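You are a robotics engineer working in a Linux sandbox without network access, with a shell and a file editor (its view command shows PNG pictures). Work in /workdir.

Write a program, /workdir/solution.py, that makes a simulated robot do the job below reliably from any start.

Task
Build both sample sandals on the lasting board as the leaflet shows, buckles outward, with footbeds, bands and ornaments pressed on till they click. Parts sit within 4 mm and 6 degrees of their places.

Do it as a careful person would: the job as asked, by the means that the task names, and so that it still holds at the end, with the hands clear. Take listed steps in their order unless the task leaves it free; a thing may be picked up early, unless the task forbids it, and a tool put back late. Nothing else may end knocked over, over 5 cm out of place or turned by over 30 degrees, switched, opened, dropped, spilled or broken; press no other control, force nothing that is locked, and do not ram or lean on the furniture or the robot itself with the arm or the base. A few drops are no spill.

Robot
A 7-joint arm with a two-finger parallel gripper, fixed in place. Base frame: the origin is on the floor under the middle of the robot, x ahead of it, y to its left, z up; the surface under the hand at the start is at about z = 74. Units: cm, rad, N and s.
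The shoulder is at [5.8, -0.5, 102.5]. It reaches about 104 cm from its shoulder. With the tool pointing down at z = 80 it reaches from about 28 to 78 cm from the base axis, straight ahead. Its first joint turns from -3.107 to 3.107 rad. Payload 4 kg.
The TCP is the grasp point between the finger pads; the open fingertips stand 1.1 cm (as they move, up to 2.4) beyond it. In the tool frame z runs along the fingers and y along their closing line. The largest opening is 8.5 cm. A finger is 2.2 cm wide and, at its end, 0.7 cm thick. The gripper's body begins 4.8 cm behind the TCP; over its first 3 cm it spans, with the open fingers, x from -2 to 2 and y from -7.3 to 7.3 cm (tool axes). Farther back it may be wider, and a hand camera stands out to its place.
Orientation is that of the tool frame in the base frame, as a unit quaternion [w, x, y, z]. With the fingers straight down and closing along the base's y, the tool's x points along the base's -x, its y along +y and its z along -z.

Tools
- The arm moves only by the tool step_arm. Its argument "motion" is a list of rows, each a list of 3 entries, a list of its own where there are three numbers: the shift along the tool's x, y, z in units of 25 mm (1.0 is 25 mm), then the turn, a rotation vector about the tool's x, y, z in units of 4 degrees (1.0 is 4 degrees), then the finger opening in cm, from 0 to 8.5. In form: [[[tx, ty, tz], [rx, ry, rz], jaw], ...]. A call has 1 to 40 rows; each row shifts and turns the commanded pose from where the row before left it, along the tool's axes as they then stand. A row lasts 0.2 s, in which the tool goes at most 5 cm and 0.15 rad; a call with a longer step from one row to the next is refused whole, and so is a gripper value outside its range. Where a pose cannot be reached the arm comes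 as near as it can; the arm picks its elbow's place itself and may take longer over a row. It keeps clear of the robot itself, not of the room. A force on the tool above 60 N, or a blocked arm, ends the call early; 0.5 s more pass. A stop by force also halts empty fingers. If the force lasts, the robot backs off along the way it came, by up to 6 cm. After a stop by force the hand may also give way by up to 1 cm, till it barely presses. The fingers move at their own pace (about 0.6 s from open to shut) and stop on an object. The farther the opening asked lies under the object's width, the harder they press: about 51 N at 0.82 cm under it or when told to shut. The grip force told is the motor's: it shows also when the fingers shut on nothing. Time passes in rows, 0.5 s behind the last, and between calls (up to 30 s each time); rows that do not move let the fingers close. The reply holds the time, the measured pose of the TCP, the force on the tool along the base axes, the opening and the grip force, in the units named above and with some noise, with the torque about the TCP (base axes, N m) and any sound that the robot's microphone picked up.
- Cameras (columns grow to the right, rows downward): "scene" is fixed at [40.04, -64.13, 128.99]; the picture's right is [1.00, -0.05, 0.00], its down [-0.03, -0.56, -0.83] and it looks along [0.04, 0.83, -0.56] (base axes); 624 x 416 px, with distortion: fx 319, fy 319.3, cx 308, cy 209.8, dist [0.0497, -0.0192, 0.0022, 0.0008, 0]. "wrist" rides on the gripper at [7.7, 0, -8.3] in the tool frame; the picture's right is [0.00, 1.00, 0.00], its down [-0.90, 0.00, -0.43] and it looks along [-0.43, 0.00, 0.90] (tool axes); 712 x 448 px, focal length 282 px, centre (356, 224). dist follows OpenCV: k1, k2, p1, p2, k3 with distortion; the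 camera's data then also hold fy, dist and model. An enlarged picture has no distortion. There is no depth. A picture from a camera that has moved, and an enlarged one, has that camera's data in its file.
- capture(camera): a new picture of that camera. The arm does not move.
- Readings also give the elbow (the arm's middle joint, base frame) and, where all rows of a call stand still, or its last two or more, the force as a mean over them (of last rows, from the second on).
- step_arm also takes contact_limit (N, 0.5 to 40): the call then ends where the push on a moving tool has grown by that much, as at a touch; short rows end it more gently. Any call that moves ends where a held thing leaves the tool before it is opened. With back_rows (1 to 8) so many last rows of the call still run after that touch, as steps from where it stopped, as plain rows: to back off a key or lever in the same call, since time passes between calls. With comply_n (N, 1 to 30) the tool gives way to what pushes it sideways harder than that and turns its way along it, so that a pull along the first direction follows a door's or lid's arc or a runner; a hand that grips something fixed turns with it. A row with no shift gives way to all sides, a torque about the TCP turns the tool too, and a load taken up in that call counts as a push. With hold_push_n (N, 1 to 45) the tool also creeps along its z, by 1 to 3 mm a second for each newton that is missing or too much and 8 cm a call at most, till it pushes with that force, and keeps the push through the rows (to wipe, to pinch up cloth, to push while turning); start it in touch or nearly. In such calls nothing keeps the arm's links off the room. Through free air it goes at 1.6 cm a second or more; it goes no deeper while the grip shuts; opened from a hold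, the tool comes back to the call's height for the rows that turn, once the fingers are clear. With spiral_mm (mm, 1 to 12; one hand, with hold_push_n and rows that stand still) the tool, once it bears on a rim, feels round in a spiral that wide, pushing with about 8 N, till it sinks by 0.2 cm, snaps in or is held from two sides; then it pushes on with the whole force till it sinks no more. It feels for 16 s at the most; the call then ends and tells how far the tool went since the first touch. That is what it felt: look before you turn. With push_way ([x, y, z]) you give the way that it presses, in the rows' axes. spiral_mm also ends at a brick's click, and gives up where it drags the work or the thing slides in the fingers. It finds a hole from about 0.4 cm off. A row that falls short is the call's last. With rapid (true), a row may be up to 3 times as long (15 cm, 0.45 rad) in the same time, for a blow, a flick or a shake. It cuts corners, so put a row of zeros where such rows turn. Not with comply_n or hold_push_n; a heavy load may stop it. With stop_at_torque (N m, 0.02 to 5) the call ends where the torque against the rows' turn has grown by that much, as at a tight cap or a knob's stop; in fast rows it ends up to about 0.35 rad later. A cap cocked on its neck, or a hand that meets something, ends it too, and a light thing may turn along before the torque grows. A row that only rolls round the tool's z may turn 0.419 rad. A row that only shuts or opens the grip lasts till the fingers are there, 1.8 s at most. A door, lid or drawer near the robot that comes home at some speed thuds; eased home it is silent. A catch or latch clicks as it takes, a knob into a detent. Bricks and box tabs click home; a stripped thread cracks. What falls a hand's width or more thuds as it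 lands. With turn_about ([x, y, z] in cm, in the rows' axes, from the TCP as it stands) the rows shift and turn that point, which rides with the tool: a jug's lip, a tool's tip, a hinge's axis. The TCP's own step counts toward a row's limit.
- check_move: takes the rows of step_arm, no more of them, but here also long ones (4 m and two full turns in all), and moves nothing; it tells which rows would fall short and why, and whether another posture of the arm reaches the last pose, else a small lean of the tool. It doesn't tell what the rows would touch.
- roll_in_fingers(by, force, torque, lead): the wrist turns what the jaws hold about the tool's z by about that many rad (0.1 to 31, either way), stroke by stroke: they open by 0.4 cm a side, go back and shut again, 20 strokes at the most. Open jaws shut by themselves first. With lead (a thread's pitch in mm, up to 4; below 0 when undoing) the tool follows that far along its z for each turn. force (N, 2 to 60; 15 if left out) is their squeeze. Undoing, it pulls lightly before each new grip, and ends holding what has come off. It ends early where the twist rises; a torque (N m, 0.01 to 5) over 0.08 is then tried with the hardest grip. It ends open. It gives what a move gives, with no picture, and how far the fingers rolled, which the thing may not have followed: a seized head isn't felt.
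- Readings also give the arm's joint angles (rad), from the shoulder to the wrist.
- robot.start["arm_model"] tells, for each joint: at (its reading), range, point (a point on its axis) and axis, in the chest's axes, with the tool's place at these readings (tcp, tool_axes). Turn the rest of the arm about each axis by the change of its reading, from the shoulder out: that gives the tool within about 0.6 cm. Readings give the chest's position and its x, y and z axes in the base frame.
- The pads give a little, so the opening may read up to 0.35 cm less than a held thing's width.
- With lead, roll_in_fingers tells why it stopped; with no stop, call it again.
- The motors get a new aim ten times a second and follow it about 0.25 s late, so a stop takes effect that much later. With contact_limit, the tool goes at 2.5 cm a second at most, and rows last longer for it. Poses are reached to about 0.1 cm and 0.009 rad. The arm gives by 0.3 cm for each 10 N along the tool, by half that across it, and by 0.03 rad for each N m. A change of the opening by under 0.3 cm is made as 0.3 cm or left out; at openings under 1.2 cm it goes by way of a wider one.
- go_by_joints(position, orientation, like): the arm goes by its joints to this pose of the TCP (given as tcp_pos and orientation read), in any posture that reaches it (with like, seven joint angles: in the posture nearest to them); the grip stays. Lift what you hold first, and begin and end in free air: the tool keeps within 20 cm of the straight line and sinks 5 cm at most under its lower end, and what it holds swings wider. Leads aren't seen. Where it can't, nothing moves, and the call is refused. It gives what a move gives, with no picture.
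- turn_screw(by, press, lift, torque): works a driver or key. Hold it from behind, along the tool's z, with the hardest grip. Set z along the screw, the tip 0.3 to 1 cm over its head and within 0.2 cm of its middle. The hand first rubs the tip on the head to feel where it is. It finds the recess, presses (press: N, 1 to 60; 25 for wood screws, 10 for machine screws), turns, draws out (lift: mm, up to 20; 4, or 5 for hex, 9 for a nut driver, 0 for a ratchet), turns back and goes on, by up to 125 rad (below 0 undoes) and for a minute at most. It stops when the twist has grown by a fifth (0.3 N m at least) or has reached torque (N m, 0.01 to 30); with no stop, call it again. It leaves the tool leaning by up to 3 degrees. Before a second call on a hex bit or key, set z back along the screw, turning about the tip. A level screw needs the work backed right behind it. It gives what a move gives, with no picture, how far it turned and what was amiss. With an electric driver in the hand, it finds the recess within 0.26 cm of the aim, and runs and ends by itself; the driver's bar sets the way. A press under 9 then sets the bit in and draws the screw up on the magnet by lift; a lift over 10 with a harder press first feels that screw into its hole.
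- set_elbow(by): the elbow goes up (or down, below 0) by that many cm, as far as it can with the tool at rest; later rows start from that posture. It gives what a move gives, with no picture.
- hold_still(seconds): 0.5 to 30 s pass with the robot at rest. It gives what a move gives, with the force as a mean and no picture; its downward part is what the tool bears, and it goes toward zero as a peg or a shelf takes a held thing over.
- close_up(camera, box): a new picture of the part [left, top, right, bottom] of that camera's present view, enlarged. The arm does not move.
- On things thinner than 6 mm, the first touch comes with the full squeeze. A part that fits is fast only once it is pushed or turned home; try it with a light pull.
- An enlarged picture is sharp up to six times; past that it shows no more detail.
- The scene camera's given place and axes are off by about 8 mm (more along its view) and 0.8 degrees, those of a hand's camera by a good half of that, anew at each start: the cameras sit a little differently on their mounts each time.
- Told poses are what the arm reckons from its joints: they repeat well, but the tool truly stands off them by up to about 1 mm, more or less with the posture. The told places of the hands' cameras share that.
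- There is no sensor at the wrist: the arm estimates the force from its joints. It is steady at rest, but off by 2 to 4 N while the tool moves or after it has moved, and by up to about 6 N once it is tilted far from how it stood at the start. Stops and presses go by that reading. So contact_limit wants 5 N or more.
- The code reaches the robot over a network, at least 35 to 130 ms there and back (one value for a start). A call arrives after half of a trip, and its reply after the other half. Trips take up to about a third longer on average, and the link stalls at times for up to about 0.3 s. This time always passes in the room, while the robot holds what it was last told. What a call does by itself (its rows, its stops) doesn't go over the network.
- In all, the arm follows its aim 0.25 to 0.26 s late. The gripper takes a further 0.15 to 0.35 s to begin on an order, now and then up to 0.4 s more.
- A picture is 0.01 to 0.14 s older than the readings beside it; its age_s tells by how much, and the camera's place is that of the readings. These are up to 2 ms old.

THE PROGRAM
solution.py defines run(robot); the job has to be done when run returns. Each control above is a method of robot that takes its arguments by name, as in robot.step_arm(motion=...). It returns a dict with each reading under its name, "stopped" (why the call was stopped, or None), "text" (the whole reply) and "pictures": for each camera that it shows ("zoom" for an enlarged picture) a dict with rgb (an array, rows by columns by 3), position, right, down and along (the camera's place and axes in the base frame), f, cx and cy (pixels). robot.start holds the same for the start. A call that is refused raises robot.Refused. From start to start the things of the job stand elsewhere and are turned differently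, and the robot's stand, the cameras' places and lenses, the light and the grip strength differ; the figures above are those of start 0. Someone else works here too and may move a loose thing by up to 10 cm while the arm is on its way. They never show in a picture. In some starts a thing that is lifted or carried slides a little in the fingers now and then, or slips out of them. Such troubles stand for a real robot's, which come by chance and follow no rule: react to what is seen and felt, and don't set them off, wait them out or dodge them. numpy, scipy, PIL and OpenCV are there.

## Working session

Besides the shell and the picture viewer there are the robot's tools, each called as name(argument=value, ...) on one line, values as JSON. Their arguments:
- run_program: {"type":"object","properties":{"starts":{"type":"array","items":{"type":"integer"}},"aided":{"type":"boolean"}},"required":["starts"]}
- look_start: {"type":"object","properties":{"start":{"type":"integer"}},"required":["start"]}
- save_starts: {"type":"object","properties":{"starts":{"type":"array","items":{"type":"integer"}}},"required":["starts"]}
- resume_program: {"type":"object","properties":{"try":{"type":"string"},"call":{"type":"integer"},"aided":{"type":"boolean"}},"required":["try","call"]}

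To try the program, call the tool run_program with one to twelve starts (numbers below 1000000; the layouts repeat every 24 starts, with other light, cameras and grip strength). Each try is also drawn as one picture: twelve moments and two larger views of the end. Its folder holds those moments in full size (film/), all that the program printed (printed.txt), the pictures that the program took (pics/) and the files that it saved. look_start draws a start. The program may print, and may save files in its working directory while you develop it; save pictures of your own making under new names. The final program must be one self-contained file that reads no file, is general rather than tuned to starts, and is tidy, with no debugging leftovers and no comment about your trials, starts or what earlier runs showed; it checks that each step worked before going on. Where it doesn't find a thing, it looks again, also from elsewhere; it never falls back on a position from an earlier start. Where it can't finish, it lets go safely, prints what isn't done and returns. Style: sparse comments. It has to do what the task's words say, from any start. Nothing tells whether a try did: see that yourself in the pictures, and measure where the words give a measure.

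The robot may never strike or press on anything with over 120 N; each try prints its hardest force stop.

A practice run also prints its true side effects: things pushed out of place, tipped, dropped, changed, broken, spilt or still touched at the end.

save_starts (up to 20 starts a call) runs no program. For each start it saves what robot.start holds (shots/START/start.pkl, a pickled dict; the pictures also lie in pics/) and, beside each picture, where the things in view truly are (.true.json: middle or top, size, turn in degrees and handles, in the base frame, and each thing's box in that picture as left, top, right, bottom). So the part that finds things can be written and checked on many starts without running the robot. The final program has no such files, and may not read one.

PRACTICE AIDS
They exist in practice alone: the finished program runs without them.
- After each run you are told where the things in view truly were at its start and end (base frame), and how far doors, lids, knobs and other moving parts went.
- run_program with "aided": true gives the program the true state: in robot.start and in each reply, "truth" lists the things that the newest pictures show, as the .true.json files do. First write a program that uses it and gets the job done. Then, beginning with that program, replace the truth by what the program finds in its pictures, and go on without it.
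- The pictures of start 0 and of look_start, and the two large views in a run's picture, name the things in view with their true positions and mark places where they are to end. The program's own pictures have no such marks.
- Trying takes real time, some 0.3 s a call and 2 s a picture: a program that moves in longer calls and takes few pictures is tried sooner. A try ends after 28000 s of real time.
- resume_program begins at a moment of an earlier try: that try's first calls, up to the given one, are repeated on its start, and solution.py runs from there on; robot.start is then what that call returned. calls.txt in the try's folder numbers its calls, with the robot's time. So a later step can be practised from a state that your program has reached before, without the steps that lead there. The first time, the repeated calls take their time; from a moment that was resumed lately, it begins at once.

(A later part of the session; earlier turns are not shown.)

```bash
cd /workdir; cat src/a_head.py src/b_shapes.py src/c_view.py
```

```text
"""Builds the two sample sandals on the lasting board. Units: cm, rad, N."""
import contextlib
import copy
import functools
import itertools

import cv2
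import numpy as np
from scipy.optimize import least_squares
from scipy.sparse.csgraph import dijkstra
from scipy.spatial import KDTree
from scipy.spatial.transform import Rotation

X, Y, Z = np.eye(3)
TABLE = 74.0


def turn(axis, angle):
    vectors = np.multiply.outer(angle, axis)
    return Rotation.from_rotvec(vectors.reshape(-1, 3)).as_matrix().reshape(np.shape(angle) + (3, 3))


def pose(R=np.eye(3), p=(0, 0, 0)):
    T = np.zeros(np.broadcast_shapes(np.shape(R)[:-2], np.shape(p)[:-1]) + (4, 4))
    T[..., :3, :3], T[..., :3, 3], T[..., 3, 3] = R, p, 1
    return T


def shift(x=0.0, y=0.0, z=0.0):
    return pose(p=(x, y, z))


def planar(x, y, yaw, z=TABLE):
    return pose(turn(Z, yaw), (x, y, z))


def twist(v):
    return pose(Rotation.from_rotvec(v[3:]).as_matrix(), v[:3])


def untwist(T):
    return np.r_[T[:3, 3], Rotation.from_matrix(T[:3, :3]).as_rotvec()]


def inv(T):
    R = np.swapaxes(T[..., :3, :3], -1, -2)
    return pose(R, -(R @ T[..., :3, 3:])[..., 0])


def apply(T, points):
    return points @ T[:3, :3].T + T[:3, 3]


def unit(v):
    return v / (np.linalg.norm(v, axis=-1, keepdims=True) + 1e-12)


def heading(v):
    return np.arctan2(v[1], v[0])


def apart(A, B):
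    v = untwist(inv(A) @ B)
    return np.linalg.norm(v[:3]), np.linalg.norm(v[3:])


def grid(*axes):
    return np.stack(np.meshgrid(*axes, indexing='ij'), -1).reshape(-1, len(axes))


class Trouble(Exception):
    """A step did not work."""


# ---------------------------------------------------------------- shapes

class Shape:
    """Edge samples and solids of a thing, in its own frame."""

    def __init__(self):
        self.points = self.tangents = self.faces_a = self.faces_b = np.zeros((0, 3))
        self.smooth = np.zeros(0, bool)
        self.marks = np.zeros(0, bool)
        self.solids = []
        self.hulls = []

    def add_edges(self, points, tangents, face_a, face_b, smooth=False, mark=False):
        def more(old, new):
            return np.concatenate([old, np.broadcast_to(new, (len(points),) + old.shape[1:])])
        self.points, self.tangents = more(self.points, points), more(self.tangents, tangents)
        self.faces_a, self.faces_b = more(self.faces_a, face_a), more(self.faces_b, face_b)
        self.smooth, self.marks = more(self.smooth, smooth), more(self.marks, mark)

    def add_mark(self, outline, z, step, face=Z):
        """A drawn line, or the rim of a hole, on a level face."""
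        points, tangents = resample(outline, step)
        self.add_edges(points + z * Z, tangents, face, face, mark=True)

    def add_prism(self, outline, low, high, step, frame=np.eye(4), mark=False):
        R = frame[:3, :3]
        points, tangents = resample(outline, step)
        outward = np.cross(tangents, Z)
        for z, face in ((low, -Z), (high, Z)):
            self.add_edges(apply(frame, points + z * Z), tangents @ R.T, R @ face, outward @ R.T, mark=mark)
        corners = np.c_[outline, np.zeros(len(outline))]
        after = np.cross(unit(np.roll(corners, -1, 0) - corners), Z)
        before = np.roll(after, 1, 0)
        bend = np.cross(before, after)[:, 2]
        keep = bend > 1e-3
        count = int(np.ceil((high - low) / step))
        for z in low + (np.arange(count) + 0.5) * (high - low) / count:
            self.add_edges(apply(frame, corners[keep] + z * Z), R @ Z, before[keep] @ R.T, after[keep] @ R.T,
                           smooth=bend[keep] < 0.9, mark=mark)
        origin = outline.min(0) - 0.1
        raster = np.zeros(tuple(np.ceil((outline.max(0) + 0.1 - origin) * 50).astype(int)[::-1]), np.uint8)
        cv2.fillPoly(raster, [np.round((outline - origin) * 50 - 0.5).astype(np.int32)], 1)
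        self.solids.append((inv(frame), origin, cv2.erode(raster, np.ones((3, 3))), low, high))
        self.hulls.append([apply(frame, corners + z * Z) for z in (low, high)])

    def squeezed(self, held, share):
        """The shape as it looks when the fingers have squeezed it to a share of its width."""
        squeeze = inv(held) @ np.diag([1, share, 1, 1]) @ held
        shape = copy.copy(self)
        shape.points, shape.tangents = apply(squeeze, self.points), self.tangents @ squeeze[:3, :3].T
        shape.solids = [(frame @ np.linalg.inv(squeeze), *rest) for frame, *rest in self.solids]
        return shape

    def contains(self, points):
        inside = np.zeros(points.shape[:-1], bool)
        for frame, origin, raster, low, high in self.solids:
            q = apply(frame, points)
            cell = np.clip(((q[..., :2] - origin) * 50).astype(int), 0, np.array(raster.shape[::-1]) - 1)
            inside |= (raster[cell[..., 1], cell[..., 0]] > 0) & (q[..., 2] > low + 0.02) & (q[..., 2] < high - 0.02)
        return inside


def resample(outline, step):
    ring = np.c_[np.vstack([outline, outline[:1]]), np.zeros(len(outline) + 1)]
    run = np.r_[0, np.cumsum(np.linalg.norm(np.diff(ring, axis=0), axis=1))]
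    count = max(8, int(run[-1] / step))
    at = (np.arange(count) + 0.5) * run[-1] / count
    side = np.searchsorted(run, at) - 1
    tangents = unit(ring[side + 1] - ring[side])
    return ring[side] + tangents * (at - run[side])[:, None], tangents


def circle(radius, x=0.0, y=0.0, count=32):
    angle = np.arange(count) * 2 * np.pi / count
    return np.c_[x + radius * np.cos(angle), y + radius * np.sin(angle)]


def rectangle(length, width, x=0.0, y=0.0):
    return np.array([[-1, -1], [1, -1], [1, 1], [-1, 1]]) * [length / 2, width / 2] + [x, y]


def rounded(length, width, radius):
    angle = np.linspace(0, np.pi / 2, 6)
    middles = rectangle(length - 2 * radius, width - 2 * radius)
    return np.vstack([middle + radius * np.c_[np.cos(angle + start), np.sin(angle + start)]
                      for middle, start in zip(middles, np.pi / 2 * np.arange(2, 6))])


def grown(outline, by):
    along = unit(np.roll(outline, -1, 0) - np.roll(outline, 1, 0))
    return outline + by * np.c_[along[:, 1], -along[:, 0]]


def sided(outline, side):
    return outline if side > 0 else outline[::-1] * [1, -1]


def hull_of(points):
    return cv2.convexHull(points[:, :2].astype(np.float32))[:, 0].astype(float)


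def drawn(outlines, shape):
    image = np.zeros(shape, np.uint8)
    for outline in outlines:
        cv2.fillPoly(image, [(outline * 16 + 0.5).astype(np.int32)], 1, shift=4)
    return image


def shrunk(mask, by):
    return cv2.erode(mask.astype(np.uint8), np.ones((2 * by + 1, 2 * by + 1))) > 0


def swollen(mask, radius):
    size = 2 * int(round(radius)) + 1
    return cv2.dilate(mask.astype(np.uint8), cv2.getStructuringElement(cv2.MORPH_ELLIPSE, (size, size))) > 0


# ---------------------------------------------------------------- seeing

def fingertip(gap):
    """How far the fingertips stand beyond the TCP."""
    return np.sqrt(5.7 ** 2 - (gap / 2 - 0.54) ** 2) - 3.23


def hand_boxes(gap):
    """Middles and half sizes of fingers, links and palm, in the tool frame."""
    tip, boxes = fingertip(gap), [[0, 0, -8.7, 2.0, 3.8, 3.4], [0, 0, -8.3, 1.3, 5.9 + gap / 6, 2.7]]
    for side in (-1, 1):
        boxes += [[0, side * (gap / 2 + 0.37), tip - 0.7, 1.1, 0.37, 0.7],
                  [0, side * (gap / 2 + 0.67), tip - 2.7, 1.1, 0.67, 1.3],
                  [0, side * (gap / 2 + 1.5), tip - 5.6, 2.0, 1.6, 1.7]]
    return np.array(boxes)


def behind_hand(eye, points, gap):
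    rays = points - eye + 1e-9
    hidden = np.zeros(points.shape[:-1], bool)
    for box in hand_boxes(gap):
        a, b = ((box[:3] + s * (box[3:] + 0.15) - eye) / rays for s in (-1, 1))
        enter, leave = np.minimum(a, b).max(-1), np.maximum(a, b).min(-1)
        hidden |= (enter < leave) & (leave > 0) & (enter < 1)
    return hidden


def told_camera(picture):
    u, _, vt = np.linalg.svd(np.column_stack([picture['right'], picture['down'], picture['along']]))
    return pose(u @ vt, picture['position'])


class View:
    """A picture of the wrist camera, or the mean of several."""

    def __init__(self, pictures, tool, mount, correction, gap):
        self.told, self.tool, self.gap = tool @ mount, tool, gap
        self.camera = self.told @ correction
        self.f, self.centre = pictures[0]['f'], np.array([pictures[0]['cx'], pictures[0]['cy']], float)
        self.rgb = cv2.GaussianBlur(np.mean([picture['rgb'] for picture in pictures], 0, np.float32), (0, 0), 0.7)
        self.grain = len(pictures) ** -0.5
        self.size = np.array(self.rgb.shape[1::-1])

    def project(self, points, camera=None):
        camera = self.camera if camera is None else camera
        q = (points - camera[:3, 3]) @ camera[:3, :3]
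        return self.f * q[..., :2] / np.maximum(q[..., 2:], 0.1) + self.centre

    def sample(self, pixels, image=None):
        at = (pixels - 0.5).astype(np.float32)
        return cv2.remap(self.rgb if image is None else image, at[..., 0], at[..., 1], cv2.INTER_LINEAR,
                         borderMode=cv2.BORDER_REPLICATE)

    def shows(self, points):
        """Which points are in the picture and not behind the hand."""
        pixels = self.project(points)
        to_tool = inv(self.tool)
        return (((pixels > 4) & (pixels < self.size - 4)).all(-1)
                & ~behind_hand(apply(to_tool, self.camera[:3, 3]), apply(to_tool, points), self.gap))

    def visible_edges(self, shape, T, others=()):
        eye = apply(inv(T), self.camera[:3, 3]) - shape.points
        front_a, front_b = (shape.faces_a * eye).sum(1) > 0, (shape.faces_b * eye).sum(1) > 0
        index = np.flatnonzero(np.where(shape.smooth, front_a != front_b, front_a | front_b))
        points = apply(T, shape.points[index])
        shown = self.shows(points)
        index, points = index[shown], points[shown]
        rays = points[:, None] + unit(self.camera[:3, 3] - points)[:, None] * np.r_[0.1:8:0.12, 8:14:0.2][:, None]
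        hidden = np.zeros(len(index), bool)
        for solid, place in [(shape, T), *others]:
            hidden |= solid.contains(apply(inv(place), rays)).any(1)
        return index[~hidden]


class Edges:
    """What a view shows across each visible edge sample of a shape near the pose T."""

    def __init__(self, view, shape, T, reach, others=()):
        self.view, self.index = view, view.visible_edges(shape, T, others)
        if len(self.index) < 12:
            raise Trouble('too little of the thing is in view')
        self.points, self.marks = shape.points[self.index], shape.marks[self.index]
        world = apply(T, self.points)
        self.pixels = view.project(world)
        along = unit(view.project(world + 0.01 * shape.tangents[self.index] @ T[:3, :3].T) - self.pixels)
        self.normals = np.c_[along[:, 1], -along[:, 0]]
        self.scale = view.f / np.linalg.norm(world.mean(0) - view.camera[:3, 3])
        half = int(np.ceil(reach * self.scale)) + 4
        self.offsets = np.arange(-half, half + 0.1, 0.5)
        line = self.pixels[:, None] + self.offsets[:, None] * self.normals[:, None]
        colour = sum(view.sample(line + s * along[:, None]) for s in (-1.5, 0, 1.5)) / 3
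        self.slope = np.linalg.norm(np.gradient(colour, 0.5, axis=1), axis=2)
        light = cv2.blur(colour.mean(2), (9, 1)) + 30 * view.grain
        self.strength = self.slope / light
        s = self.strength
        self.peaks = np.zeros(s.shape, bool)
        self.peaks[:, 1:-1] = ((self.slope[:, 1:-1] >= self.slope[:, :-2]) & (self.slope[:, 1:-1] > self.slope[:, 2:])
                               & (s[:, 1:-1] > 0.035) & (self.slope[:, 1:-1] > 2.5 * view.grain ** 1.5))

    def moved(self, T, camera=None):
        """How far each sample lies across its edge at another pose, in pixels."""
        return ((self.view.project(apply(T, self.points), camera) - self.pixels) * self.normals).sum(1)

    def scores(self, moves, blur):
        """Support by the picture for each row of moves."""
        ridge = np.where(self.peaks, self.strength / (self.strength + 0.06), 0).astype(np.float32)
        ridge = cv2.dilate(ridge, np.ones((1, 2 * int(blur * self.scale) + 1)))
        ridge = cv2.GaussianBlur(ridge, (0, 1), max(1.5, blur * self.scale), sigmaY=0.01)
        column = np.clip(np.round(2 * (moves - self.offsets[0])).astype(np.int32), 0, len(self.offsets) - 1)
        return ridge[np.arange(len(ridge)), column].sum(-1)

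    def found(self, expected, spread):
        """The likeliest edge on each line, and its weight."""
        weight = self.strength / (self.strength + 0.15) * self.peaks
        weight = weight * np.exp(-0.5 * ((self.offsets - expected[:, None]) / spread) ** 2)
        row, j = np.arange(len(weight)), np.clip(weight.argmax(1), 1, len(self.offsets) - 2)
        a, b, c = (self.slope[row, j + k] for k in (-1, 0, 1))
        fine = np.clip((a - c) / (2 * (a - 2 * b + c) - 1e-6), -1, 1)
        return self.offsets[j] + 0.5 * fine, weight[row, j]


def derivative(function, count):
    zero = function(np.zeros(count))
    return np.column_stack([(function(step) - zero) * 1e4 for step in np.eye(count) * 1e-4])


def fit(views, shape, guess, spread, frame=np.eye(4), others=(), search=True):
    """The pose that best matches the edges in the views, and the share of edges that were found.

    spread: how far the guess may be off along and about the axes of frame (given in the shape's axes).
    """
    spread, back = np.asarray(spread, float), inv(frame)
    lever = np.linalg.norm(apply(back, shape.points), axis=1).max()
    size = spread * [1, 1, 1, lever, lever, lever]
    free = np.argsort(-size)[:3]

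    def at(v):
        return guess @ frame @ twist(v) @ back

    def slopes(edges, v):
        return derivative(lambda d: edges.moved(at(v + d)), 6)

    v = np.zeros(6)
    for share in (1.0, 0.25) if search else ():
        seen = [Edges(view, shape, at(v), share * size[free].sum(), others) for view in views]
        step = max(share * size.max() / 8, 0.03)
        trials = np.zeros((1, 6)) + grid(*(np.linspace(-1, 1, 2 * int(np.ceil(share * size[k] / step)) + 1)
                                           * share * spread[k] for k in free)) @ np.eye(6)[free]
        score = sum(e.scores(trials.astype(np.float32) @ slopes(e, v).T.astype(np.float32), step) for e in seen)
        v = v + trials[np.argmax(score * (1 - 0.03 * (((v + trials) / spread) ** 2).sum(1)))]
    for reach in (0.12, 0.05):
        seen = [Edges(view, shape, at(v), 3 * reach, others) for view in views]
        for _ in range(5):
            H, g = np.diag(4 / spread ** 2), -4 * v / spread ** 2
            for e in seen:
                J, now = slopes(e, v), e.moved(at(v))
                target, weight = e.found(now, max(1.2, 0.6 * reach * e.scale))
                weight = weight / (1 + (target - now) ** 2) * 0.3
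                H, g = H + J.T @ (J * weight[:, None]), g + J.T @ (weight * (target - now))
            v = v + np.linalg.solve(H, g)
    return at(v), support(views, shape, at(v), others)


def support(views, shape, T, others=(), marks=None):
    hits = []
    for view in views:
        e = Edges(view, shape, T, 0.1, others)
        target, weight = e.found(np.zeros(len(e.index)), 1.5)
        hit = (np.abs(target) < max(1.2, 0.04 * e.scale)) & (weight > 0.03)
        hits.append(hit if marks is None else hit[e.marks == marks])
    hits = np.concatenate(hits)
    return hits.sum() / max(len(hits), 6)
```

```bash
cd /workdir; cat src/g_eyes.py src/h_find.py src/hh_fallen.py
```

```text
# ---------------------------------------------------------------- taking pictures

EXPOSURES = 12


def dark_share(picture):
    return (np.max(picture['rgb'], -1) < 14).mean()


class Eyes:
    """The wrist camera: where to look from, and how it really sits on the hand."""

    def __init__(self, arm):
        self.arm, self.correction = arm, np.eye(4)
        self.hard_light = dark_share(arm.robot.start['pictures']['scene']) > 0.12
        self.lens = arm.robot.start['pictures']['wrist']
        self.size = np.array(self.lens['rgb'].shape[1::-1])
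        self.mount = inv(arm.tool) @ told_camera(self.lens)

    def pixels(self, points):
        """Where points, given in the tool frame, appear in the whole picture."""
        q = apply(inv(self.mount @ self.correction), points)
        return self.lens['f'] * q[..., :2] / np.maximum(q[..., 2:], 0.1) + [self.lens['cx'], self.lens['cy']]

    def misses(self, points):
        """Which points, given in the tool frame, are out of the picture or behind the hand."""
        pixels = self.pixels(points)
        outside = ((pixels < 10) | (pixels > self.size - 10)).any(-1)
        return outside | behind_hand(self.mount[:3, 3], points, self.arm.gap)

    def look(self, points=None):
        """A picture from here, enlarged on the points if there are any."""
        zoom = 1
        if points is not None:
            pixels = np.clip(self.pixels(apply(inv(self.arm.tool), points)), 0, self.size)
            low, high = pixels.min(0), pixels.max(0)
            zoom = min(5, *(self.size / (high - low + 1)))
        box = None
        if zoom >= 1.1:
            half = self.size / zoom / 2
            middle = np.clip((low + high) / 2, half, self.size - half)
            box = np.round(np.r_[middle - half, middle + half]).astype(int).tolist()
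        pictures = [self.shoot(box)]
        # What lies in deep shadow drowns in the grain of a single picture.
        if self.hard_light and dark_share(pictures[0]) > 0.03:
            pictures += [self.shoot(box) for _ in range(EXPOSURES - 1)]
        # The arm steers by its own reading of the TCP, but the picture tells its axes more finely.
        tool = pose((told_camera(pictures[-1]) @ inv(self.mount))[:3, :3], self.arm.tool[:3, 3])
        return View(pictures, tool, self.mount, self.correction, self.arm.gap)

    def shoot(self, box):
        if box is None:
            return self.arm.robot.capture(camera='wrist')['pictures']['wrist']
        return self.arm.robot.close_up(camera='wrist', box=box)['pictures']['zoom']

    def viewpoint(self, room, points, distance, yaw=None, avoid=()):
        """A tool pose that shows the points from about that distance and, as far as may be, from above."""
        middle, mount = (points.min(0) + points.max(0)) / 2, self.mount
        yaws, pitch, row, far = grid(np.radians(range(0, 360, 15)), np.radians(range(-30, 51, 10)),
                                     (-0.45, -0.25, 0.0), (1, 1.25, 1.6)).T
        R = pointing_down(yaws, pitch)
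        rays = (R @ mount[:3, :3] @ unit(np.c_[0 * row, row, 1 + 0 * row])[..., None])[..., 0]
        eyes = middle - distance * far[:, None] * rays
        tools = pose(R, eyes - R @ mount[:3, 3])
        joints, slack = joints_for(tools)
        keep = (slack > 0) & (rays[:, 2] < -0.6)
        tools, joints, rays, eyes, yaws, far = (a[keep] for a in (tools, joints, rays, eyes, yaws, far))
        hidden = self.misses((points - tools[:, None, :3, 3]) @ tools[:, :3, :3])
        for share in (0.1, 0.2, 0.35, 0.5, 0.7):
            hidden |= room.to_leaflet(points + share * (eyes[:, None] - points)) <= 0
        cost = (10 * hidden.mean(1) + 4 * (1 + rays[:, 2]) + 1.5 * (far - 1)
                + 0.15 * np.abs(joints - self.arm.joints).max(1))
        if yaw is not None:
            cost += 1 - np.cos(yaws - yaw)
        for view in avoid:
            cost += 3 * np.exp(-np.linalg.norm(eyes - view.camera[:3, 3], axis=1) / 6)
        for some in np.array_split(np.argsort(cost), len(cost) // 100 + 1):
            good = some[room.allows(tools[some], self.arm.gap, over=2.0, beside=2.2)]
            if len(good):
                return tools[good[0]]
        raise Trouble('there is no place to look from')

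    def calibrate(self, views, shape, places):
        """Finds the camera's correction from views of one thing on the table; returns that thing's pose."""
        seen = [Edges(view, shape, place, 0.15) for view, place in zip(views, places)]
        found = [e.found(np.zeros(len(e.index)), 1.5) for e in seen]

        def misses(v):
            parts = [(e.moved(planar(*v[6:]), e.view.told @ twist(v[:6])) - target) * np.sqrt(weight) / e.scale
                     for e, (target, weight) in zip(seen, found)]
            return np.concatenate(parts + [0.1 * v[:3], 5 * v[3:6]])

        guess = np.r_[np.zeros(6), places[0][:2, 3], heading(places[0][:, 0])]
        v = least_squares(misses, guess, loss='soft_l1', f_scale=0.05).x
        self.correction = twist(v[:6])
        for view in views:
            view.camera = view.told @ self.correction
        return planar(*v[6:])


# ---------------------------------------------------------------- finding things
# Colours are (lightness, greenness, blueness) on a log scale, less those of the table.

TINTS = {'outsole': [(-0.42, -0.19, -0.54), (-0.67, -0.15, -0.05)],
         'midsole': [(0.06, -0.07, -0.62), (0.6, -0.15, -0.06)],
         'footbed': [(0.14, -0.1, -0.57), (0.44, -0.11, -0.16)],
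         'band': [(-0.49, -0.42, -0.58), (-0.48, -0.19, 0.31)],
         'concho': [(-0.45, 0.07, -0.89), (-0.12, -0.15, -0.02)],
         'flower': [(0.51, -0.14, -0.05), (0.19, 0.09, -0.95)]}
BOARD_TINT, RECESS_TINT, LAST_TINT = (0.3, -0.15, 0.03), (-0.25, -0.14, 0.19), (0.2, 0.15, -1.1)
PALE = 0.4  # lighter things may be overexposed and show no colour


def tint_of(part):
    return TINTS[part.kind.split()[-1]][part.side == RIGHT]


def tints(rgb, grain=1):
    log = np.log(rgb + 6 * grain ** 0.7)
    red, green, blue = np.moveaxis(log, -1, 0)
    return np.stack([log.mean(-1), green - (red + blue) / 2, blue - red], -1)


def tint_gap(colours, tint):
    return np.linalg.norm(np.subtract(colours, tint) / (0.25, 0.04, 0.08), axis=-1)


def table_tint(views):
    colours = np.vstack([tints(view.rgb[::3, ::3]).reshape(-1, 3) for view in views])
    green = (colours[:, 1] > 0.09) & (np.abs(colours[:, 2] + 0.15) < 0.55) & (colours[:, 0] > 3.7)
    if green.mean() < 0.02:
        raise Trouble('the table is not in view')
    return np.median(colours[green], 0)


def in_sight(view, room, points):
    """Which points the view shows, steeply enough and clear of the leaflet."""
    rays = view.camera[:3, 3] - points
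    seen = view.shows(points) & (unit(rays)[..., 2] > 0.5)
    for share in np.linspace(0, 1, 30):
        seen &= room.to_leaflet(points + share * rays) > 1.0
    return seen


class Chart:
    """A view redrawn on a level plane around a point."""

    def __init__(self, view, room, table, middle, half, scale):
        self.view, self.scale, self.z, self.origin = view, scale, middle[2], middle[:2] - half
        count = 4 * int(half * scale / 2)
        self.points = self.places(grid(np.arange(count), np.arange(count))[:, ::-1]).reshape(count, count, 3)
        seen = in_sight(view, room, self.points[2::4, 2::4])
        self.seen = cv2.resize(seen.astype(np.float32), (count, count)) > 0.99
        rgb = view.sample(view.project(self.points))
        self.colours, self.glare = tints(rgb, view.grain) - table, (rgb.max(-1) > 245) & (rgb.min(-1) > 200)
        _, green, blue = np.moveaxis(self.colours, -1, 0)
        self.bare = self.seen & (green > -0.06) & (blue > -0.3) & (blue < 0.15)
        self.readings, self.shaded = [self.colours], view.grain < 1
        if self.shaded:
            self.even_out()
        else:
            if self.bare.sum() > 20 * scale ** 2:
                self.colours[..., 0] -= np.percentile(self.colours[self.bare, 0], 60)
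            self.plain = self.bare & (np.abs(self.colours[..., 0]) < 0.6)

    def even_out(self):
        """Tells bare table in deep shadows, which take on the hue of what is near, and takes these shadows out."""
        light, green, blue = np.moveaxis(self.colours, -1, 0)
        around = cv2.medianBlur(np.clip(170 + 50 * light, 0, 255).astype(np.uint8), int(5 * self.scale) | 1) / 50 - 3.4
        shade, least_green = self.seen & (light < -0.8), np.interp(light, (-2, -1.4), (-0.13, -0.07))
        self.bare[shade] = ((green > least_green) & (blue > -0.7) & (light < around + 0.4))[shade]
        self.plain = shrunk(self.bare & (cv2.blur(green, (3, 3)) > -0.06), 1)
        weight = self.plain * np.exp(2 * light)
        sums = np.dstack([self.colours * weight[..., None], weight]).astype(np.float32)
        sums = sum(cv2.GaussianBlur(sums, (0, 0), reach * self.scale) / reach ** 5 for reach in (1, 3))
        self.colours = self.colours - sums[..., :3] / (sums[..., 3:] + 1e-9)
        self.readings += [self.colours, self.colours * (1, 0.75, 0.7)]  # dim colours come out deeper

    def places(self, pixels):
        return np.c_[self.origin + (pixels + 0.5) / self.scale, np.full(len(pixels), self.z)]

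    def pixels(self, points):
        """Where the camera sees points on the plane."""
        eye = self.view.camera[:3, 3]
        flat = eye + (points - eye) * (self.z - eye[2]) / np.minimum(points[..., 2:] - eye[2], -1)
        return (flat[..., :2] - self.origin) * self.scale - 0.5

    def like(self, tint, slack=1):
        gap = tint_gap(self.readings, tint).min(0) * ~(self.glare & (tint[0] > PALE))
        return np.clip(2.5 - gap / slack, 0, 1) * (self.seen & ~self.bare)

    def outlines(self, hulls, T):
        faces = []
        for hull in hulls:
            low, high = (self.pixels(apply(T, ring)) for ring in hull)
            faces += [low, high, *np.stack([low, high, np.roll(high, 1, 0), np.roll(low, 1, 0)], 1)]
        return faces

    def mask(self, hulls, T):
        return drawn(self.outlines(hulls, T), self.seen.shape) > 0

    def blobs(self, mask, least, most=np.inf):
        """The pixels of each patch whose area lies in the given range."""
        _, labels, stats, _ = cv2.connectedComponentsWithStats(mask.astype(np.uint8))
        areas = stats[:, cv2.CC_STAT_AREA] / self.scale ** 2
        return [labels == k for k in range(1, len(areas)) if least < areas[k] < most]

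    def matches(self, evidence, hulls, poses, rim, within=None):
        """For each pose: how well the outline can be slid onto the evidence, and the pose that gives."""
        found = []
        for T in poses:
            outlines = self.outlines(hulls, T)
            corners = np.vstack(outlines)
            low = np.floor(corners.min(0) - rim * self.scale - 1)
            size = np.ceil(corners.max(0) + rim * self.scale + 2 - low).astype(int)
            inside = drawn([outline - low for outline in outlines], size[::-1])
            around = swollen(drawn([hull_of(corners - low)], size[::-1]), rim * self.scale)
            hit, near = (cv2.filter2D(evidence.astype(np.float32), -1, kernel.astype(np.float32),
                                      borderType=cv2.BORDER_CONSTANT) for kernel in (inside, around))
            score = 2 * hit / (inside.sum() + near) * (1 if within is None else within)
            at = np.unravel_index(score.argmax(), score.shape)[::-1]
            found.append((score.max(), shift(*(at - size // 2 - low) / self.scale) @ T))
        return sorted(found, key=lambda match: -match[0])


def fit_level(views, shape, guess, play, angle, others=()):
    """Like fit, for a thing that can only slide and turn on a level surface."""
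    level = pose(guess[:3, :3].T, shape.points.mean(0))
    return fit(views, shape, guess, [play, play, 0.02, 0.001, 0.001, angle], level, others)


def fit_any_height(view, shape, guess, play):
    """Like fit_level, with a camera whose place along its view is not yet known."""
    best, ray = (guess, 0), unit(guess[:3, 3] - view.camera[:3, 3])
    for depth in (0, 0.7, -0.7, 1.4, -1.4, 2.1, -2.1):
        with contextlib.suppress(Trouble):
            found = fit([view], shape, shift(*depth * ray) @ guess, [play, play, 0.5, 0.01, 0.01, 0.045 * play])
            best = max(best, found, key=lambda other: other[1])
        if best[1] > 0.9:
            break
    return best


def spot_board(chart, shape):
    """The board's pose if the chart shows it."""
    hulls = [[np.c_[outline, np.full(len(outline), BOARD_TOP)]] * 2 for outline in recesses()]
    poses = [planar(*chart.view.camera[:2, 3], yaw) for yaw in np.radians(range(0, 360, 5))]
    fits = []
    for score, T in chart.matches(chart.like(RECESS_TINT), hulls, poses, 1.0)[:1]:
        if score > 0.5:
            fits = [fit_any_height(chart.view, shape, T @ planar(0, 0, yaw, 0), 1.5) for yaw in (0, np.pi)]
    T, share = max(fits, key=lambda found: found[1], default=(None, 0))
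    return T if share > 0.45 else None


def spot_sole(chart, free, part):
    """How well the chart shows the sole, and where."""
    evidence = chart.like(tint_of(part), 2 if chart.shaded else 1) * free
    poses = [planar(*chart.view.camera[:2, 3], yaw) for yaw in np.radians(range(0, 360, 6))]
    for _ in range(3):
        if evidence.sum() < 70 * chart.scale ** 2:
            break
        score, guess = chart.matches(evidence, part.shape.hulls[:1], poses, 0.6)[0]
        if score < 0.65:
            break
        with contextlib.suppress(Trouble):
            T, share = max((fit_level([chart.view], part.shape, guess @ planar(0, 0, yaw, 0), 1.2, 0.08)
                            for yaw in (0, np.pi)), key=lambda found: found[1])
            if share > 0.5 and sole_kind(chart, part, T) == part.kind:
                return score + share, T
        evidence = evidence * ~chart.mask(part.shape.hulls, guess)
    return 0, None


def sole_kind(chart, part, T):
    """Which sole of the part's outline lies at T: the outsole is told by its colour, the others by holes or slots."""
    colour = np.median(chart.colours[chart.mask(part.shape.hulls, T) & chart.seen], 0)
    if min(THICKNESS, key=lambda kind: tint_gap(colour, TINTS[kind][part.side == RIGHT])) == 'outsole':
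        return 'outsole'
    holes = darkness(chart.view, [(x, 0) for x in PEGS], T)
    slots = darkness(chart.view, [(x, part.side * y + leg) for x, y, half, _, _ in BANDS.values()
                                  for leg in (-half, half)], T)
    return 'midsole' if holes > slots else 'footbed'


def darkness(view, holes, T):
    """How much darker than the rest of its top a sole is where there would be holes."""
    points = apply(T, np.c_[holes, np.full(len(holes), 0.9)][:, None] + grid((0, 1.9), (0,), (0,)))
    light = tints(view.sample(view.project(points)))[view.shows(points).all(1), :, 0]
    return np.median(light[:, 1] - light[:, 0]) if len(light) else 0


def buckle_righted(view, part, T):
    """The pose T of a part; for a buckle band turned half round if the buckle shows on the other leg."""
    if part.kind != 'buckle band':
        return T
    other = T @ pose(HALF_TURN)
    this_leg, other_leg = (support([view], part.shape, place, marks=True) for place in (T, other))
    log('buckle', round(this_leg, 2), round(other_leg, 2))  #DEV
    return other if other_leg > this_leg + 0.1 else T


def identify(chart, evidence, place, parts):
    """Which of the small parts lies at the place, how, and how well that fits."""
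    within = np.linalg.norm(chart.points - place, axis=-1) < 3.5
    guesses, fits = [], []
    # In hard light a band tints its own shadow.
    readings = [evidence, evidence & (chart.colours[..., 0] > -1)][:1 + chart.shaded]
    for part, evidence in itertools.product({part.kind: part for part in parts}.values(), readings):
        for rest in part.rests[:3 if part.kind in BANDS else 1]:
            span = 360 // len(part.symmetries) if rest[2, 2] > 0.9 else 360
            poses = [planar(*place[:2], yaw) @ rest for yaw in np.radians(range(0, span, 10))]
            guesses.append((*chart.matches(evidence, part.shape.hulls, poses, 0.7, within)[0], part))
    for score, guess, part in guesses:
        if score > max(0.5, max(other[0] for other in guesses) - 0.2):
            with contextlib.suppress(Trouble):
                T, share = fit_level([chart.view], part.shape, guess, 0.4, 0.15)
                trim = support([chart.view], part.shape, T, marks=True) if part.kind in BANDS else 0.5
                fits += [(score + 2 * share + 0.4 * trim, T, share, part.kind, part.shape)] * int(share > 0.4)
    if not fits:
        return None, None, 0
    _, T, share, kind, shape = max(fits, key=lambda found: found[0])
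    blue = np.median(chart.colours[chart.mask(shape.hulls, T), 2])
    side = LEFT if {'concho': blue < -0.35, 'flower': blue > -0.45}.get(kind, blue < -0.02) else RIGHT
    return next((part for part in parts if (part.kind, part.side) == (kind, side)), None), T, share


# ---------------------------------------------------------------- finding a part that has fallen

def hue_gap(colours, tint):
    """How far colours are from the tint, or from a deeper shade of it."""
    seen, hue = (np.subtract(colour, BOARD_TINT)[..., 1:] * (2.5, 1) for colour in (colours, tint))
    depth = np.clip(seen @ hue / (hue @ hue), 1, 2)
    return np.linalg.norm(seen - depth[..., None] * hue, axis=-1)


class Clues:
    """What a chart shows of a part's colour, and of edges, that the known things do not account for.

    things: the shape, pose and colour of each known thing, the low ones first.
    """

    def __init__(self, chart, part, things):
        self.chart, scale, tint = chart, chart.scale, tint_of(part)
        tolerance = 0.1 + 0.35 * hue_gap(BOARD_TINT, tint)
        alike, lines = np.zeros((2, *chart.seen.shape), np.uint8)
        for shape, T, other in things:
            outlines = chart.outlines(shape.hulls, T)
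            alike[drawn(outlines, alike.shape) > 0] = hue_gap(other, tint) < 1.3 * tolerance
            cv2.polylines(lines, [np.round(outline).astype(np.int32) for outline in outlines], True, 1)
        alike, clear = swollen(alike, 0.3 * scale), ~swollen(~chart.seen, 0.3 * scale)
        coloured = (hue_gap(chart.colours, tint) < tolerance) | chart.glare & (tint[0] > PALE)
        coloured = cv2.medianBlur(coloured.astype(np.uint8), 3) > 0
        edges = cv2.Canny(np.clip(128 + 100 * chart.colours, 0, 255).astype(np.uint8), 30, 70) > 0
        edges &= clear & ~swollen(lines, 0.25 * scale)
        signs = coloured & clear & (~alike | swollen(edges, 0.15 * scale))
        self.density = cv2.GaussianBlur(signs.astype(np.float32), (0, 0), part.size / 4 * scale)
        self.blind = (coloured & alike) | ~clear
        self.to_signs, self.to_edges = (cv2.distanceTransform((~mask).astype(np.uint8), cv2.DIST_L2, 3) / scale
                                        for mask in (signs, edges))

    def at(self, image, points):
        pixels = np.clip((self.chart.pixels(points) + 0.5).astype(np.int32), 0, len(image) - 1)
        return image[pixels[..., 1], pixels[..., 0]]

    def peaks(self):
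        """Places where signs of the part gather, and how densely."""
        highest = (self.density > 0.06) & (self.density == cv2.dilate(self.density, np.ones((9, 9))))
        return list(zip(self.chart.points[highest], self.density[highest]))

    def agreement(self, blur):
        colour, edge = (1 / (1 + (distance / blur) ** 2) for distance in (self.to_signs, self.to_edges))
        return np.maximum(colour, 0.6 * self.blind) + edge


def likely_poses(clues, ground, part, place, count=320):
    """Tumbles the part about the place till it agrees with the clues; returns the best of the different outcomes."""
    random, shape, size = np.random.default_rng(0), part.shape, part.size
    middle = shape.points.mean(0)
    some = random.permutation(np.flatnonzero(~shape.marks & ~shape.smooth))[:80]
    points, faces = shape.points[some] - middle, (shape.faces_a[some], shape.faces_b[some])
    R = Rotation.from_quat(random.normal(size=(count, 4))).as_matrix()
    p = place + random.normal(0, size / 12, (count, 3))
    # Some of the trials keep to the ways in which the part rests on a level surface.
    level = np.arange(24 * len(part.rests)).reshape(-1, 24)
    R[level] = turn(Z, np.radians(range(0, 360, 15))) @ np.array(part.rests)[:, None, :3, :3]

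    def rating(R, p, images):
        world = points @ np.swapaxes(R, 1, 2) + p[:, None]
        total = -np.clip((ground.height(world) - world[..., 2]).max(1) - 0.1, 0, 1)
        for c, image in zip(clues, images):
            eye = ((c.chart.view.camera[:3, 3] - p)[:, None] @ R)[:, 0]
            facing = (eye @ faces[0].T > 0) | (eye @ faces[1].T > 0)
            total += (c.at(image, world) * facing).sum(1) / (facing.sum(1) + 1) / len(clues)
        return total

    for blur in np.geomspace(size / 10, 0.08, 4):
        images = [c.agreement(blur) for c in clues]
        score = rating(R, p, images)
        for _ in range(70):
            moves, turns = random.normal(size=(2, count, 3)) * random.uniform(0.1, 1.2, (2, count, 1)) * blur
            turns[level, :2] = 0
            new_R, new_p = Rotation.from_rotvec(turns * 2.5 / size).as_matrix() @ R, p + moves
            new_score = rating(new_R, new_p, images)
            better = new_score > score
            R[better], p[better], score[better] = new_R[better], new_p[better], new_score[better]
    outcomes = pose(R, p) @ shift(*-middle)
    poses = [outcomes[group[score[group].argmax()]] for group in level]
    for T in outcomes[np.argsort(-score)[:120]]:
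        if len(poses) < len(level) + 4 and all(mismatch(part, T, other).max() > 0.4 for other in poses):
            poses.append(T)
    return poses


def mismatch(part, A, B):
    """How far apart two poses of a part are at most: sideways, and in height."""
    errors = [np.abs(apply(A, part.points) - apply(B @ turned, part.points)) for turned in part.symmetries]
    return np.array(min((np.linalg.norm(error[:, :2], axis=1).max(), error[:, 2].max()) for error in errors))


def meeting_point(clues, ground, part, place):
    """The point near the place at which the signs in the different views meet."""
    across = np.arange(-3 - part.size / 4, 3.1 + part.size / 4, 0.3)
    spots = grid(place[0] + across, place[1] + across, np.arange(TABLE + 0.5, TABLE + 10, 0.3))
    density = np.sort([c.at(c.density, spots) for c in clues], 0)[:-1].prod(0)
    density *= np.abs(spots[:, 2] - ground.height(spots) - 1.5) < 3
    return spots[density.argmax()]


def spot_fallen(views, ground, part, guesses, others):
    """The pose near one of the guesses that fits the views best, and how well."""
    middle, size = shift(*part.shape.points.mean(0)), part.size
    other_way = OVERTURNED @ shift(z=0.3) if part.kind in ORNAMENTS else pose(HALF_TURN)
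    fits = [(None, 0, 0)]
    for guess in guesses:
        for T in [guess, guess @ other_way][:1 + (part.kind in (*ORNAMENTS, 'buckle band'))]:
            with contextlib.suppress(Trouble):
                T = fit(views, part.shape, T, [0.2] * 3 + [0.4 / size] * 3, middle, others)[0]
                centre = (T @ middle)[:3, 3]
                if centre[2] < ground.height(centre) - 0.15 or part.kind in THICKNESS and T[2, 2] < 0:
                    continue
                # Each view sees it a little elsewhere.
                alone = [fit([view], part.shape, T, [0.1] * 3 + [0.01] * 3, middle, others, False) for view in views]
                share = np.mean([share for _, share in alone])
                marks = np.mean([support([view], part.shape, S, others, True) for view, (S, _) in zip(views, alone)])
                # The soles have one outline; only their pegs, holes and slots tell them apart.
                if marks > 0.4 or part.kind not in THICKNESS:
                    fits.append((T, share, share + 0.5 * marks))
    log('fallen', *[(round(T[2, 2], 2), round(a, 2), round(b, 2)) for T, a, b in sorted(fits[1:], key=lambda f: -f[2])[:6]])  #DEV
    return max(fits, key=lambda found: found[2])[:2]
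```

```bash
cd /workdir; cat src/i_bench.py
```

```text
# ---------------------------------------------------------------- the bench

LEAFLET_BEFORE_BOARD = 20.8
LAST_HEIGHT, TALLEST = 8.0, 27.0
SWING = 0.45


def patch(T, xs, ys):
    """Points over a rectangle of the plane of T."""
    return apply(T, grid(np.linspace(*xs, 5), np.linspace(*ys, 5), (0,)))


def clumps(points, size):
    """Splits points into groups no bigger than size."""
    while len(points) > 15:
        end = points[np.linalg.norm(points - points.mean(0), axis=1).argmax()]
        near = np.linalg.norm(points - end, axis=1) < size
        yield points[near]
        points = points[~near]


def narrow_end(points):
    """The heading in which a long patch of centred points tapers."""
    axis = np.linalg.eigh(points.T @ points)[1][:, -1]
    return heading(axis * np.sum((points @ axis) ** 3))


class Bench:
    """Keeps track of what lies where, and moves the arm between it."""

    def __init__(self, robot):
        self.arm = Arm(robot)
        self.eyes = Eyes(self.arm)
        self.camera = np.array(robot.start['pictures']['scene']['position'])
        self.parts, self.board_shape, self.last_shape = make_parts(), board_shape(), last_shape()
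        self.small_parts = [part for part in self.parts if part.kind not in THICKNESS]
        self.board = self.leaflet = self.table = self.edge = None
        self.lasts, self.trail = [], []
        self.in_hand = self.held = self.grasp = self.width = self.picked_at = None
        self.grip_seen = False

    def room(self, without=None):
        if self.edge is None:
            return Room(self.camera, self.leaflet, TABLE + (TALLEST if self.leaflet is None else LAST_HEIGHT))
        room = Room(self.camera, self.leaflet)
        room.heights[drawn([(hull_of((self.edge[:, None] + circle(12)).reshape(-1, 2)) + EXTENT) / CELL],
                           room.heights.shape) == 0] = TABLE + TALLEST
        room.add(self.board_shape, self.board)
        for place in self.lasts:
            room.add(self.last_shape, shift(z=1) @ place, 1.0)
        for part in self.parts:
            if part not in (without, self.in_hand) and part.pose is not None:
                room.add(part.shape, part.pose)
        return room

    def load(self):
        """Points of the held part in the tool frame; until it has been seen, a sole may have swung either way."""
        if self.in_hand is None:
            return None
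        swings = (-SWING, 0, SWING) if self.in_hand.kind in THICKNESS and not self.grip_seen else (0,)
        pinch = shift(z=fingertip(self.arm.gap))
        return np.vstack([apply(pinch @ pose(turn(Y, swing)) @ inv(pinch) @ self.held, self.in_hand.points)
                          for swing in swings])

    def go(self, target):
        arm = self.arm
        for joints in self.room().route(arm.joints, joints_for(target)[0], arm.gap, self.load(), self.trail[-2:]):
            self.trail.append(arm.joints)
            if arm.swing(joints):
                raise Trouble(f'the arm stopped on its way: {arm.stopped}')

    def look_at(self, points, distance, **wishes):
        self.go(self.eyes.viewpoint(self.room(), points, distance, **wishes))
        return self.eyes.look(points)

    def chart(self, view, middle, half, scale):
        return Chart(view, Room(self.camera, self.leaflet), self.table, np.r_[middle[:2], TABLE + 1], half, scale)

    def find_board(self):
        self.arm.glide(shift(z=max(2, TABLE + TALLEST + 9 - self.arm.tool[2, 3])) @ self.arm.tool, OPEN)
        start = heading(self.arm.tool[:3, 3] - SHOULDER)
        ways = np.r_[np.clip(start, -2.4, 0.6), np.arange(1.2, -2.8, -0.5)]
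        for way in [ways[0], *sorted(ways[1:], key=lambda other: abs(other - start))]:
            with contextlib.suppress(Trouble):
                view = self.look_at(patch(planar(*SHOULDER[:2], way), (45, 80), (-40, 40)), 48, yaw=way)
                self.table = table_tint([view])
                self.board = spot_board(self.chart(view, view.camera[:3, 3], 60, 2), self.board_shape)
                if self.board is not None:
                    self.board = planar(*self.board[:2, 3], heading(self.board[:, 0]))
                    return
        raise Trouble('the lasting board was not found')

    def find_leaflet(self, views):
        """Searches for the leaflet's edges ever more widely before the board, if need be from other sides."""
        shape, before_board = leaflet_shape(), self.board @ shift(-LEAFLET_BEFORE_BOARD)
        for _ in range(3):
            best = None, 0
            for play, angle in ((1.5, 0.03), (5, 0.12), (11, 0.25)):
                with contextlib.suppress(Trouble):
                    best = max(best, fit_level(views, shape, before_board, play, angle), key=lambda found: found[1])
                if best[1] > 0.7:
                    break
            log('leaflet', show(best[0]), round(best[1], 2))  #DEV
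            if best[1] > 0.5:
                self.leaflet = best[0]
                return
            views = [self.look_at(patch(self.board, (-32, 8), (-26, 26)), 52, avoid=views)]
        raise Trouble('the leaflet was not found')

    def calibrate(self, views):
        for yaw, distance in ((0, 24), (1.6, 27), (-1.6, 27), (2.5, 30)):
            views.append(self.look_at(patch(self.board @ shift(z=BOARD_TOP), (-13, 13), (-11, 11)), distance,
                                      yaw=heading(self.board[:, 0]) + yaw))
        for play in (1.5, 0.25):
            fits = [fit_any_height(view, self.board_shape, self.board, play) for view in views]
            good = [(view, place) for view, (place, share) in zip(views, fits) if share > 0.6]
            if len(good) < 3:
                raise Trouble('the lasting board was not seen well enough')
            self.board = self.eyes.calibrate([view for view, _ in good], self.board_shape, [place for _, place in good])
            for view in views:
                view.camera = view.told @ self.eyes.correction

    def carry_along(self, move, side=None):
        """Notes that one sandal, or else the board with both, is seen to have moved."""
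        for part in self.parts:
            if part.done and side in (None, part.side):
                part.pose = move @ part.pose
        if side is None:
            self.board = move @ self.board

    def check_board(self):
        """Looks whether the board has been pushed; returns the view."""
        view = self.look_at(patch(self.board, (-18, 22), (-20, 20)), 42)
        for play, angle in ((0.5, 0.02), (4, 0.15), (11, 0.4)):
            place, share = fit_level([view], self.board_shape, self.board, play, angle, self.around(None))
            log('board', tw(inv(self.board) @ place), round(share, 2))  #DEV
            if share > 0.6:
                if apart(place, self.board)[0] > 0.3 or apart(place, self.board)[1] > 0.02:
                    self.carry_along(place @ inv(self.board))
                break
        return view

    def overview(self, across):
        return self.look_at(patch(self.board, (-40, 26), (across - 21, across + 21)), 48)

    def get_bearings(self):
        self.find_board()
        middle = self.look_at(patch(self.board, (-26, 14), (-24, 24)), 48)
        self.find_leaflet([middle])
        sides = [self.overview(across) for across in (-38, 38)]
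        self.calibrate([middle])
        views = [middle, *sides]
        for view in views:
            view.camera = view.told @ self.eyes.correction
        self.find_leaflet(views)
        self.map_table(views)
        self.sweep(views)
        checkpoint(self, 'survey')  #DEV

    def survey(self):
        if self.edge is not None: return  #DEV
        for tries_left in (2, 1, 0):
            try:
                return self.get_bearings()
            except Trouble:
                if not tries_left:
                    raise

    def map_table(self, views):
        """Finds the table's outline and the lasts on it."""
        charts = [self.chart(view, self.board[:3, 3], 80, 3) for view in views]
        bare = shrunk(np.any([chart.plain for chart in charts], 0), 1)
        table = max(charts[0].blobs(swollen(bare, 8 * self.eyes.hard_light), 100), key=np.sum)
        self.edge = hull_of(charts[0].points[bare & table])
        found = []
        for chart in charts:
            yellow = chart.seen & (chart.colours[..., 2] < -0.75) & (chart.colours[..., 1] > 0) & self.on_table(chart)
            for blob in chart.blobs(yellow, 30):
                middle = chart.points[blob].mean(0)
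                poses = [planar(*middle[:2], narrow_end(chart.points[blob] - middle) + yaw)
                         for yaw in np.radians(range(-18, 19, 6))]
                found.append(chart.matches(blob, self.last_shape.hulls, poses, 1.0)[0])
        self.lasts = []
        for _, place in sorted(found, key=lambda match: -match[0]):
            if all(apart(place, other)[0] > 7 for other in self.lasts):
                self.lasts.append(place)

    def on_table(self, chart):
        return drawn([(self.edge - chart.origin) * chart.scale - 0.5], chart.seen.shape) > 0

    def unexplained(self, chart, margin):
        """Where the chart shows the table, or something on it that is not yet known."""
        known = chart.mask(self.board_shape.hulls, self.board)
        for place in self.lasts:
            known |= swollen(chart.mask(self.last_shape.hulls, place), 0.4 * chart.scale)
        for part in self.parts:
            if part.pose is not None:
                known |= chart.mask(part.shape.hulls, part.pose)
        return chart.seen & self.on_table(chart) & ~swollen(known, margin * chart.scale)

    def lost(self, kinds):
        return [part for part in self.parts if part.pose is None and part.kind in kinds]

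    def sweep(self, views, wanted=None):
        """Searches the views, and then the parts of the table that have been seen least, until no part is lost."""
        spots = grid(np.arange(-110, 110, 3.0), np.arange(-110, 110, 3.0), (TABLE + 1,))
        room = self.room()
        inside = drawn([(self.edge + EXTENT) / CELL], room.heights.shape)[tuple(cells(spots).T[::-1])] > 0
        spots = spots[inside & (room.to_leaflet(spots) > 1) & (np.linalg.norm(spots - SHOULDER, axis=1) < 106)]
        near = np.linalg.norm(spots[:, None] - spots, axis=2) < 17
        doubt, fresh, tried = np.ones(len(spots)), views, []
        for _ in range(8):
            self.search(fresh)
            for view in fresh:
                if wanted and (wanted.pose is None or wanted.upset):
                    self.retrieve(wanted, view, tried)
            if all(part.pose is not None for part in self.parts):
                return
            for view in fresh:
                doubt[np.all([in_sight(view, room, spots + way) for way in grid((-2, 2), (-2, 2), (0,))], 0)] *= 0.1
            chosen = near[(near @ doubt).argmax()]
            chosen = chosen & (doubt > 0.5 * doubt[chosen].max())
            doubt[chosen] *= 0.5
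            views, fresh = [*views], []
            with contextlib.suppress(Trouble):
                fresh.append(self.look_at(spots[chosen], 40, avoid=views))
            views += fresh

    def search(self, views):
        """Finds the lost parts that the views show, going closer for the small ones."""
        charts = [self.chart(view, view.camera[:3, 3], 1.2 * (view.camera[2, 3] - TABLE), 2.5) for view in views]
        for part in self.lost(THICKNESS):
            part.pose = max((spot_sole(chart, self.unexplained(chart, 0), part) for chart in charts),
                            key=lambda found: found[0], default=(0, None))[1]
        places = []
        for view in views:
            chart = self.chart(view, view.camera[:3, 3], 1.1 * (view.camera[2, 3] - TABLE), 5)
            odd = self.unexplained(chart, 0.7) & ~chart.bare & shrunk(self.on_table(chart), 4)
            for blob in chart.blobs(swollen(odd, 1), 2.5, 70):
                for points in clumps(chart.points[blob & odd], 8.5):
                    place = (points.min(0) + points.max(0)) / 2
                    places.append((unit(view.camera[:3, 3] - place)[2], place, points))
        left = []
        for _, place, points in sorted(places, key=lambda found: -found[0]):
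            if all(np.linalg.norm(place - other) > 2.5 for other, _ in left):
                left.append((place, points))
        while left and self.lost([*BANDS, *ORNAMENTS]):
            place, points = left.pop(np.argmin([np.linalg.norm(other - self.arm.tool[:3, 3]) for other, _ in left]))
            if not self.accounted_for(points):
                with contextlib.suppress(Trouble):
                    self.examine(place, np.linalg.norm(points - place, axis=1).max() + 2.5)

    def accounted_for(self, points):
        known = [apply(part.pose, part.points) for part in self.small_parts if part.pose is not None]
        return bool(known) and (KDTree(np.vstack(known)[:, :2]).query(points[:, :2])[0] < 1.5).mean() > 0.8

    def examine(self, place, radius):
        """Looks closely at a place and notes the small parts there."""
        self.go(self.eyes.viewpoint(self.hands_high(), patch(shift(*place), *[(-radius, radius)] * 2), 27))
        chart = self.chart(self.eyes.look(patch(shift(*place), *[(-radius, radius)] * 2)), place, radius + 1, 10)
        for _ in range(3):
            evidence = self.unexplained(chart, 0.1) & ~chart.bare
            blobs = chart.blobs(swollen(self.unexplained(chart, 0.5) & evidence, 2), 3.5)
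            middles = [(chart.points[blob].min(0) + chart.points[blob].max(0)) / 2 for blob in blobs]
            for middle in sorted(middles, key=lambda other: np.linalg.norm(other - place)):
                if np.linalg.norm(middle - place) < radius - 1.5:
                    part, T, share = identify(chart, evidence, middle, self.small_parts)
                    log('identify', part and part.name, show(T), round(share, 2))  #DEV
                    if part is not None and not part.done and (part.pose is None or share > 0.72):
                        part.pose, part.upset = T, part.upset and share < 0.9
                        break
            else:
                return

    def clues(self, view, part, middle, half, scale):
        things = [(self.board_shape, self.board, BOARD_TINT), *((self.last_shape, T, LAST_TINT) for T in self.lasts)]
        things += [(other.shape, other.pose, tint_of(other if other.kind in THICKNESS else part))
                   for other in self.parts if other.pose is not None and other is not part]
        chart = self.chart(view, middle, half, scale)
        chart.seen &= self.on_table(chart)
        return Clues(chart, part, things)

    def retrieve(self, part, view, tried):
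        """Looks from several sides at what may be the part in the view, however and on whatever that lies."""
        eye = view.camera[:3, 3]
        peaks = self.clues(view, part, eye, 1.1 * (eye[2] - TABLE), 6).peaks()
        peaks.sort(key=lambda peak: -peak[1] * np.exp(-np.linalg.norm(peak[0] - eye) / 40))
        log('peaks', *[(p[:2].round(1).tolist(), round(float(d), 2)) for p, d in peaks[:6]])  #DEV
        limit = len(tried) + 4
        for place, _ in peaks:
            if len(tried) < limit and all(np.linalg.norm(place - other) > 3 for other in tried):
                tried.append(place)
                with contextlib.suppress(Trouble):
                    part.pose, part.upset = self.study(part, place), False
                    return

    def study(self, part, place, seat=None):
        """The pose of a part that may lie any way round near the place. On its seat it need not stand out."""
        radius, clues = part.size / 2 + 3.5, []
        while len(clues) < 4:
            area = patch(shift(*place[:2], self.ground().height(place) + 1), *[(-radius, radius)] * 2)
            self.go(self.eyes.viewpoint(self.hands_high(), area, 20 + radius, avoid=[c.chart.view for c in clues]))
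            clues.append(self.clues(self.eyes.look(area), part, place, radius + 4, 12))
            if len(clues) == 1 and seat is None:
                peaks = [peak for peak in clues[0].peaks() if np.linalg.norm(peak[0] - place) < radius]
                if not peaks:
                    raise Trouble('nothing like it is there')
                place = max(peaks, key=lambda peak: peak[1])[0]
        ground = self.ground(part)
        if seat is None:
            guesses = likely_poses(clues, ground, part, meeting_point(clues, ground, part, place))
        else:
            above_seat = apply(seat, part.shape.points.mean(0)) + part.depth * Z
            guesses = [seat, *likely_poses(clues, ground, part, above_seat)]
        found, share = spot_fallen([c.chart.view for c in clues], ground, part, guesses, self.around(part))
        log('study', part.name, place.round(2).tolist(), [c.chart.view.call for c in clues], show(found), round(share, 2))  #DEV
        checkpoint(self, 'study')  #DEV
        if share < 0.58:
            raise Trouble('it is something else')
        return found

    def around(self, part):
        """The parts already on the sandals, which may hide this one."""
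        return [(other.shape, other.pose) for other in self.parts if other.done and other is not part]

    def ground(self, without=None):
        """What a part can lie on: the table, the board and the soles, each a little smaller than it is."""
        room = Room(self.camera)
        room.add(self.board_shape, self.board, 0)
        for part in self.parts:
            if part.kind in THICKNESS and part.pose is not None and part is not without:
                room.add(part.shape, part.pose, 0)
        room.heights = cv2.erode(room.heights, np.ones((5, 5)))
        return room

    def hands_high(self):
        """The room as it is while some parts may stand anywhere."""
        room = self.room()
        room.heights[room.heights < TABLE + TALLEST] += 6
        return room
```

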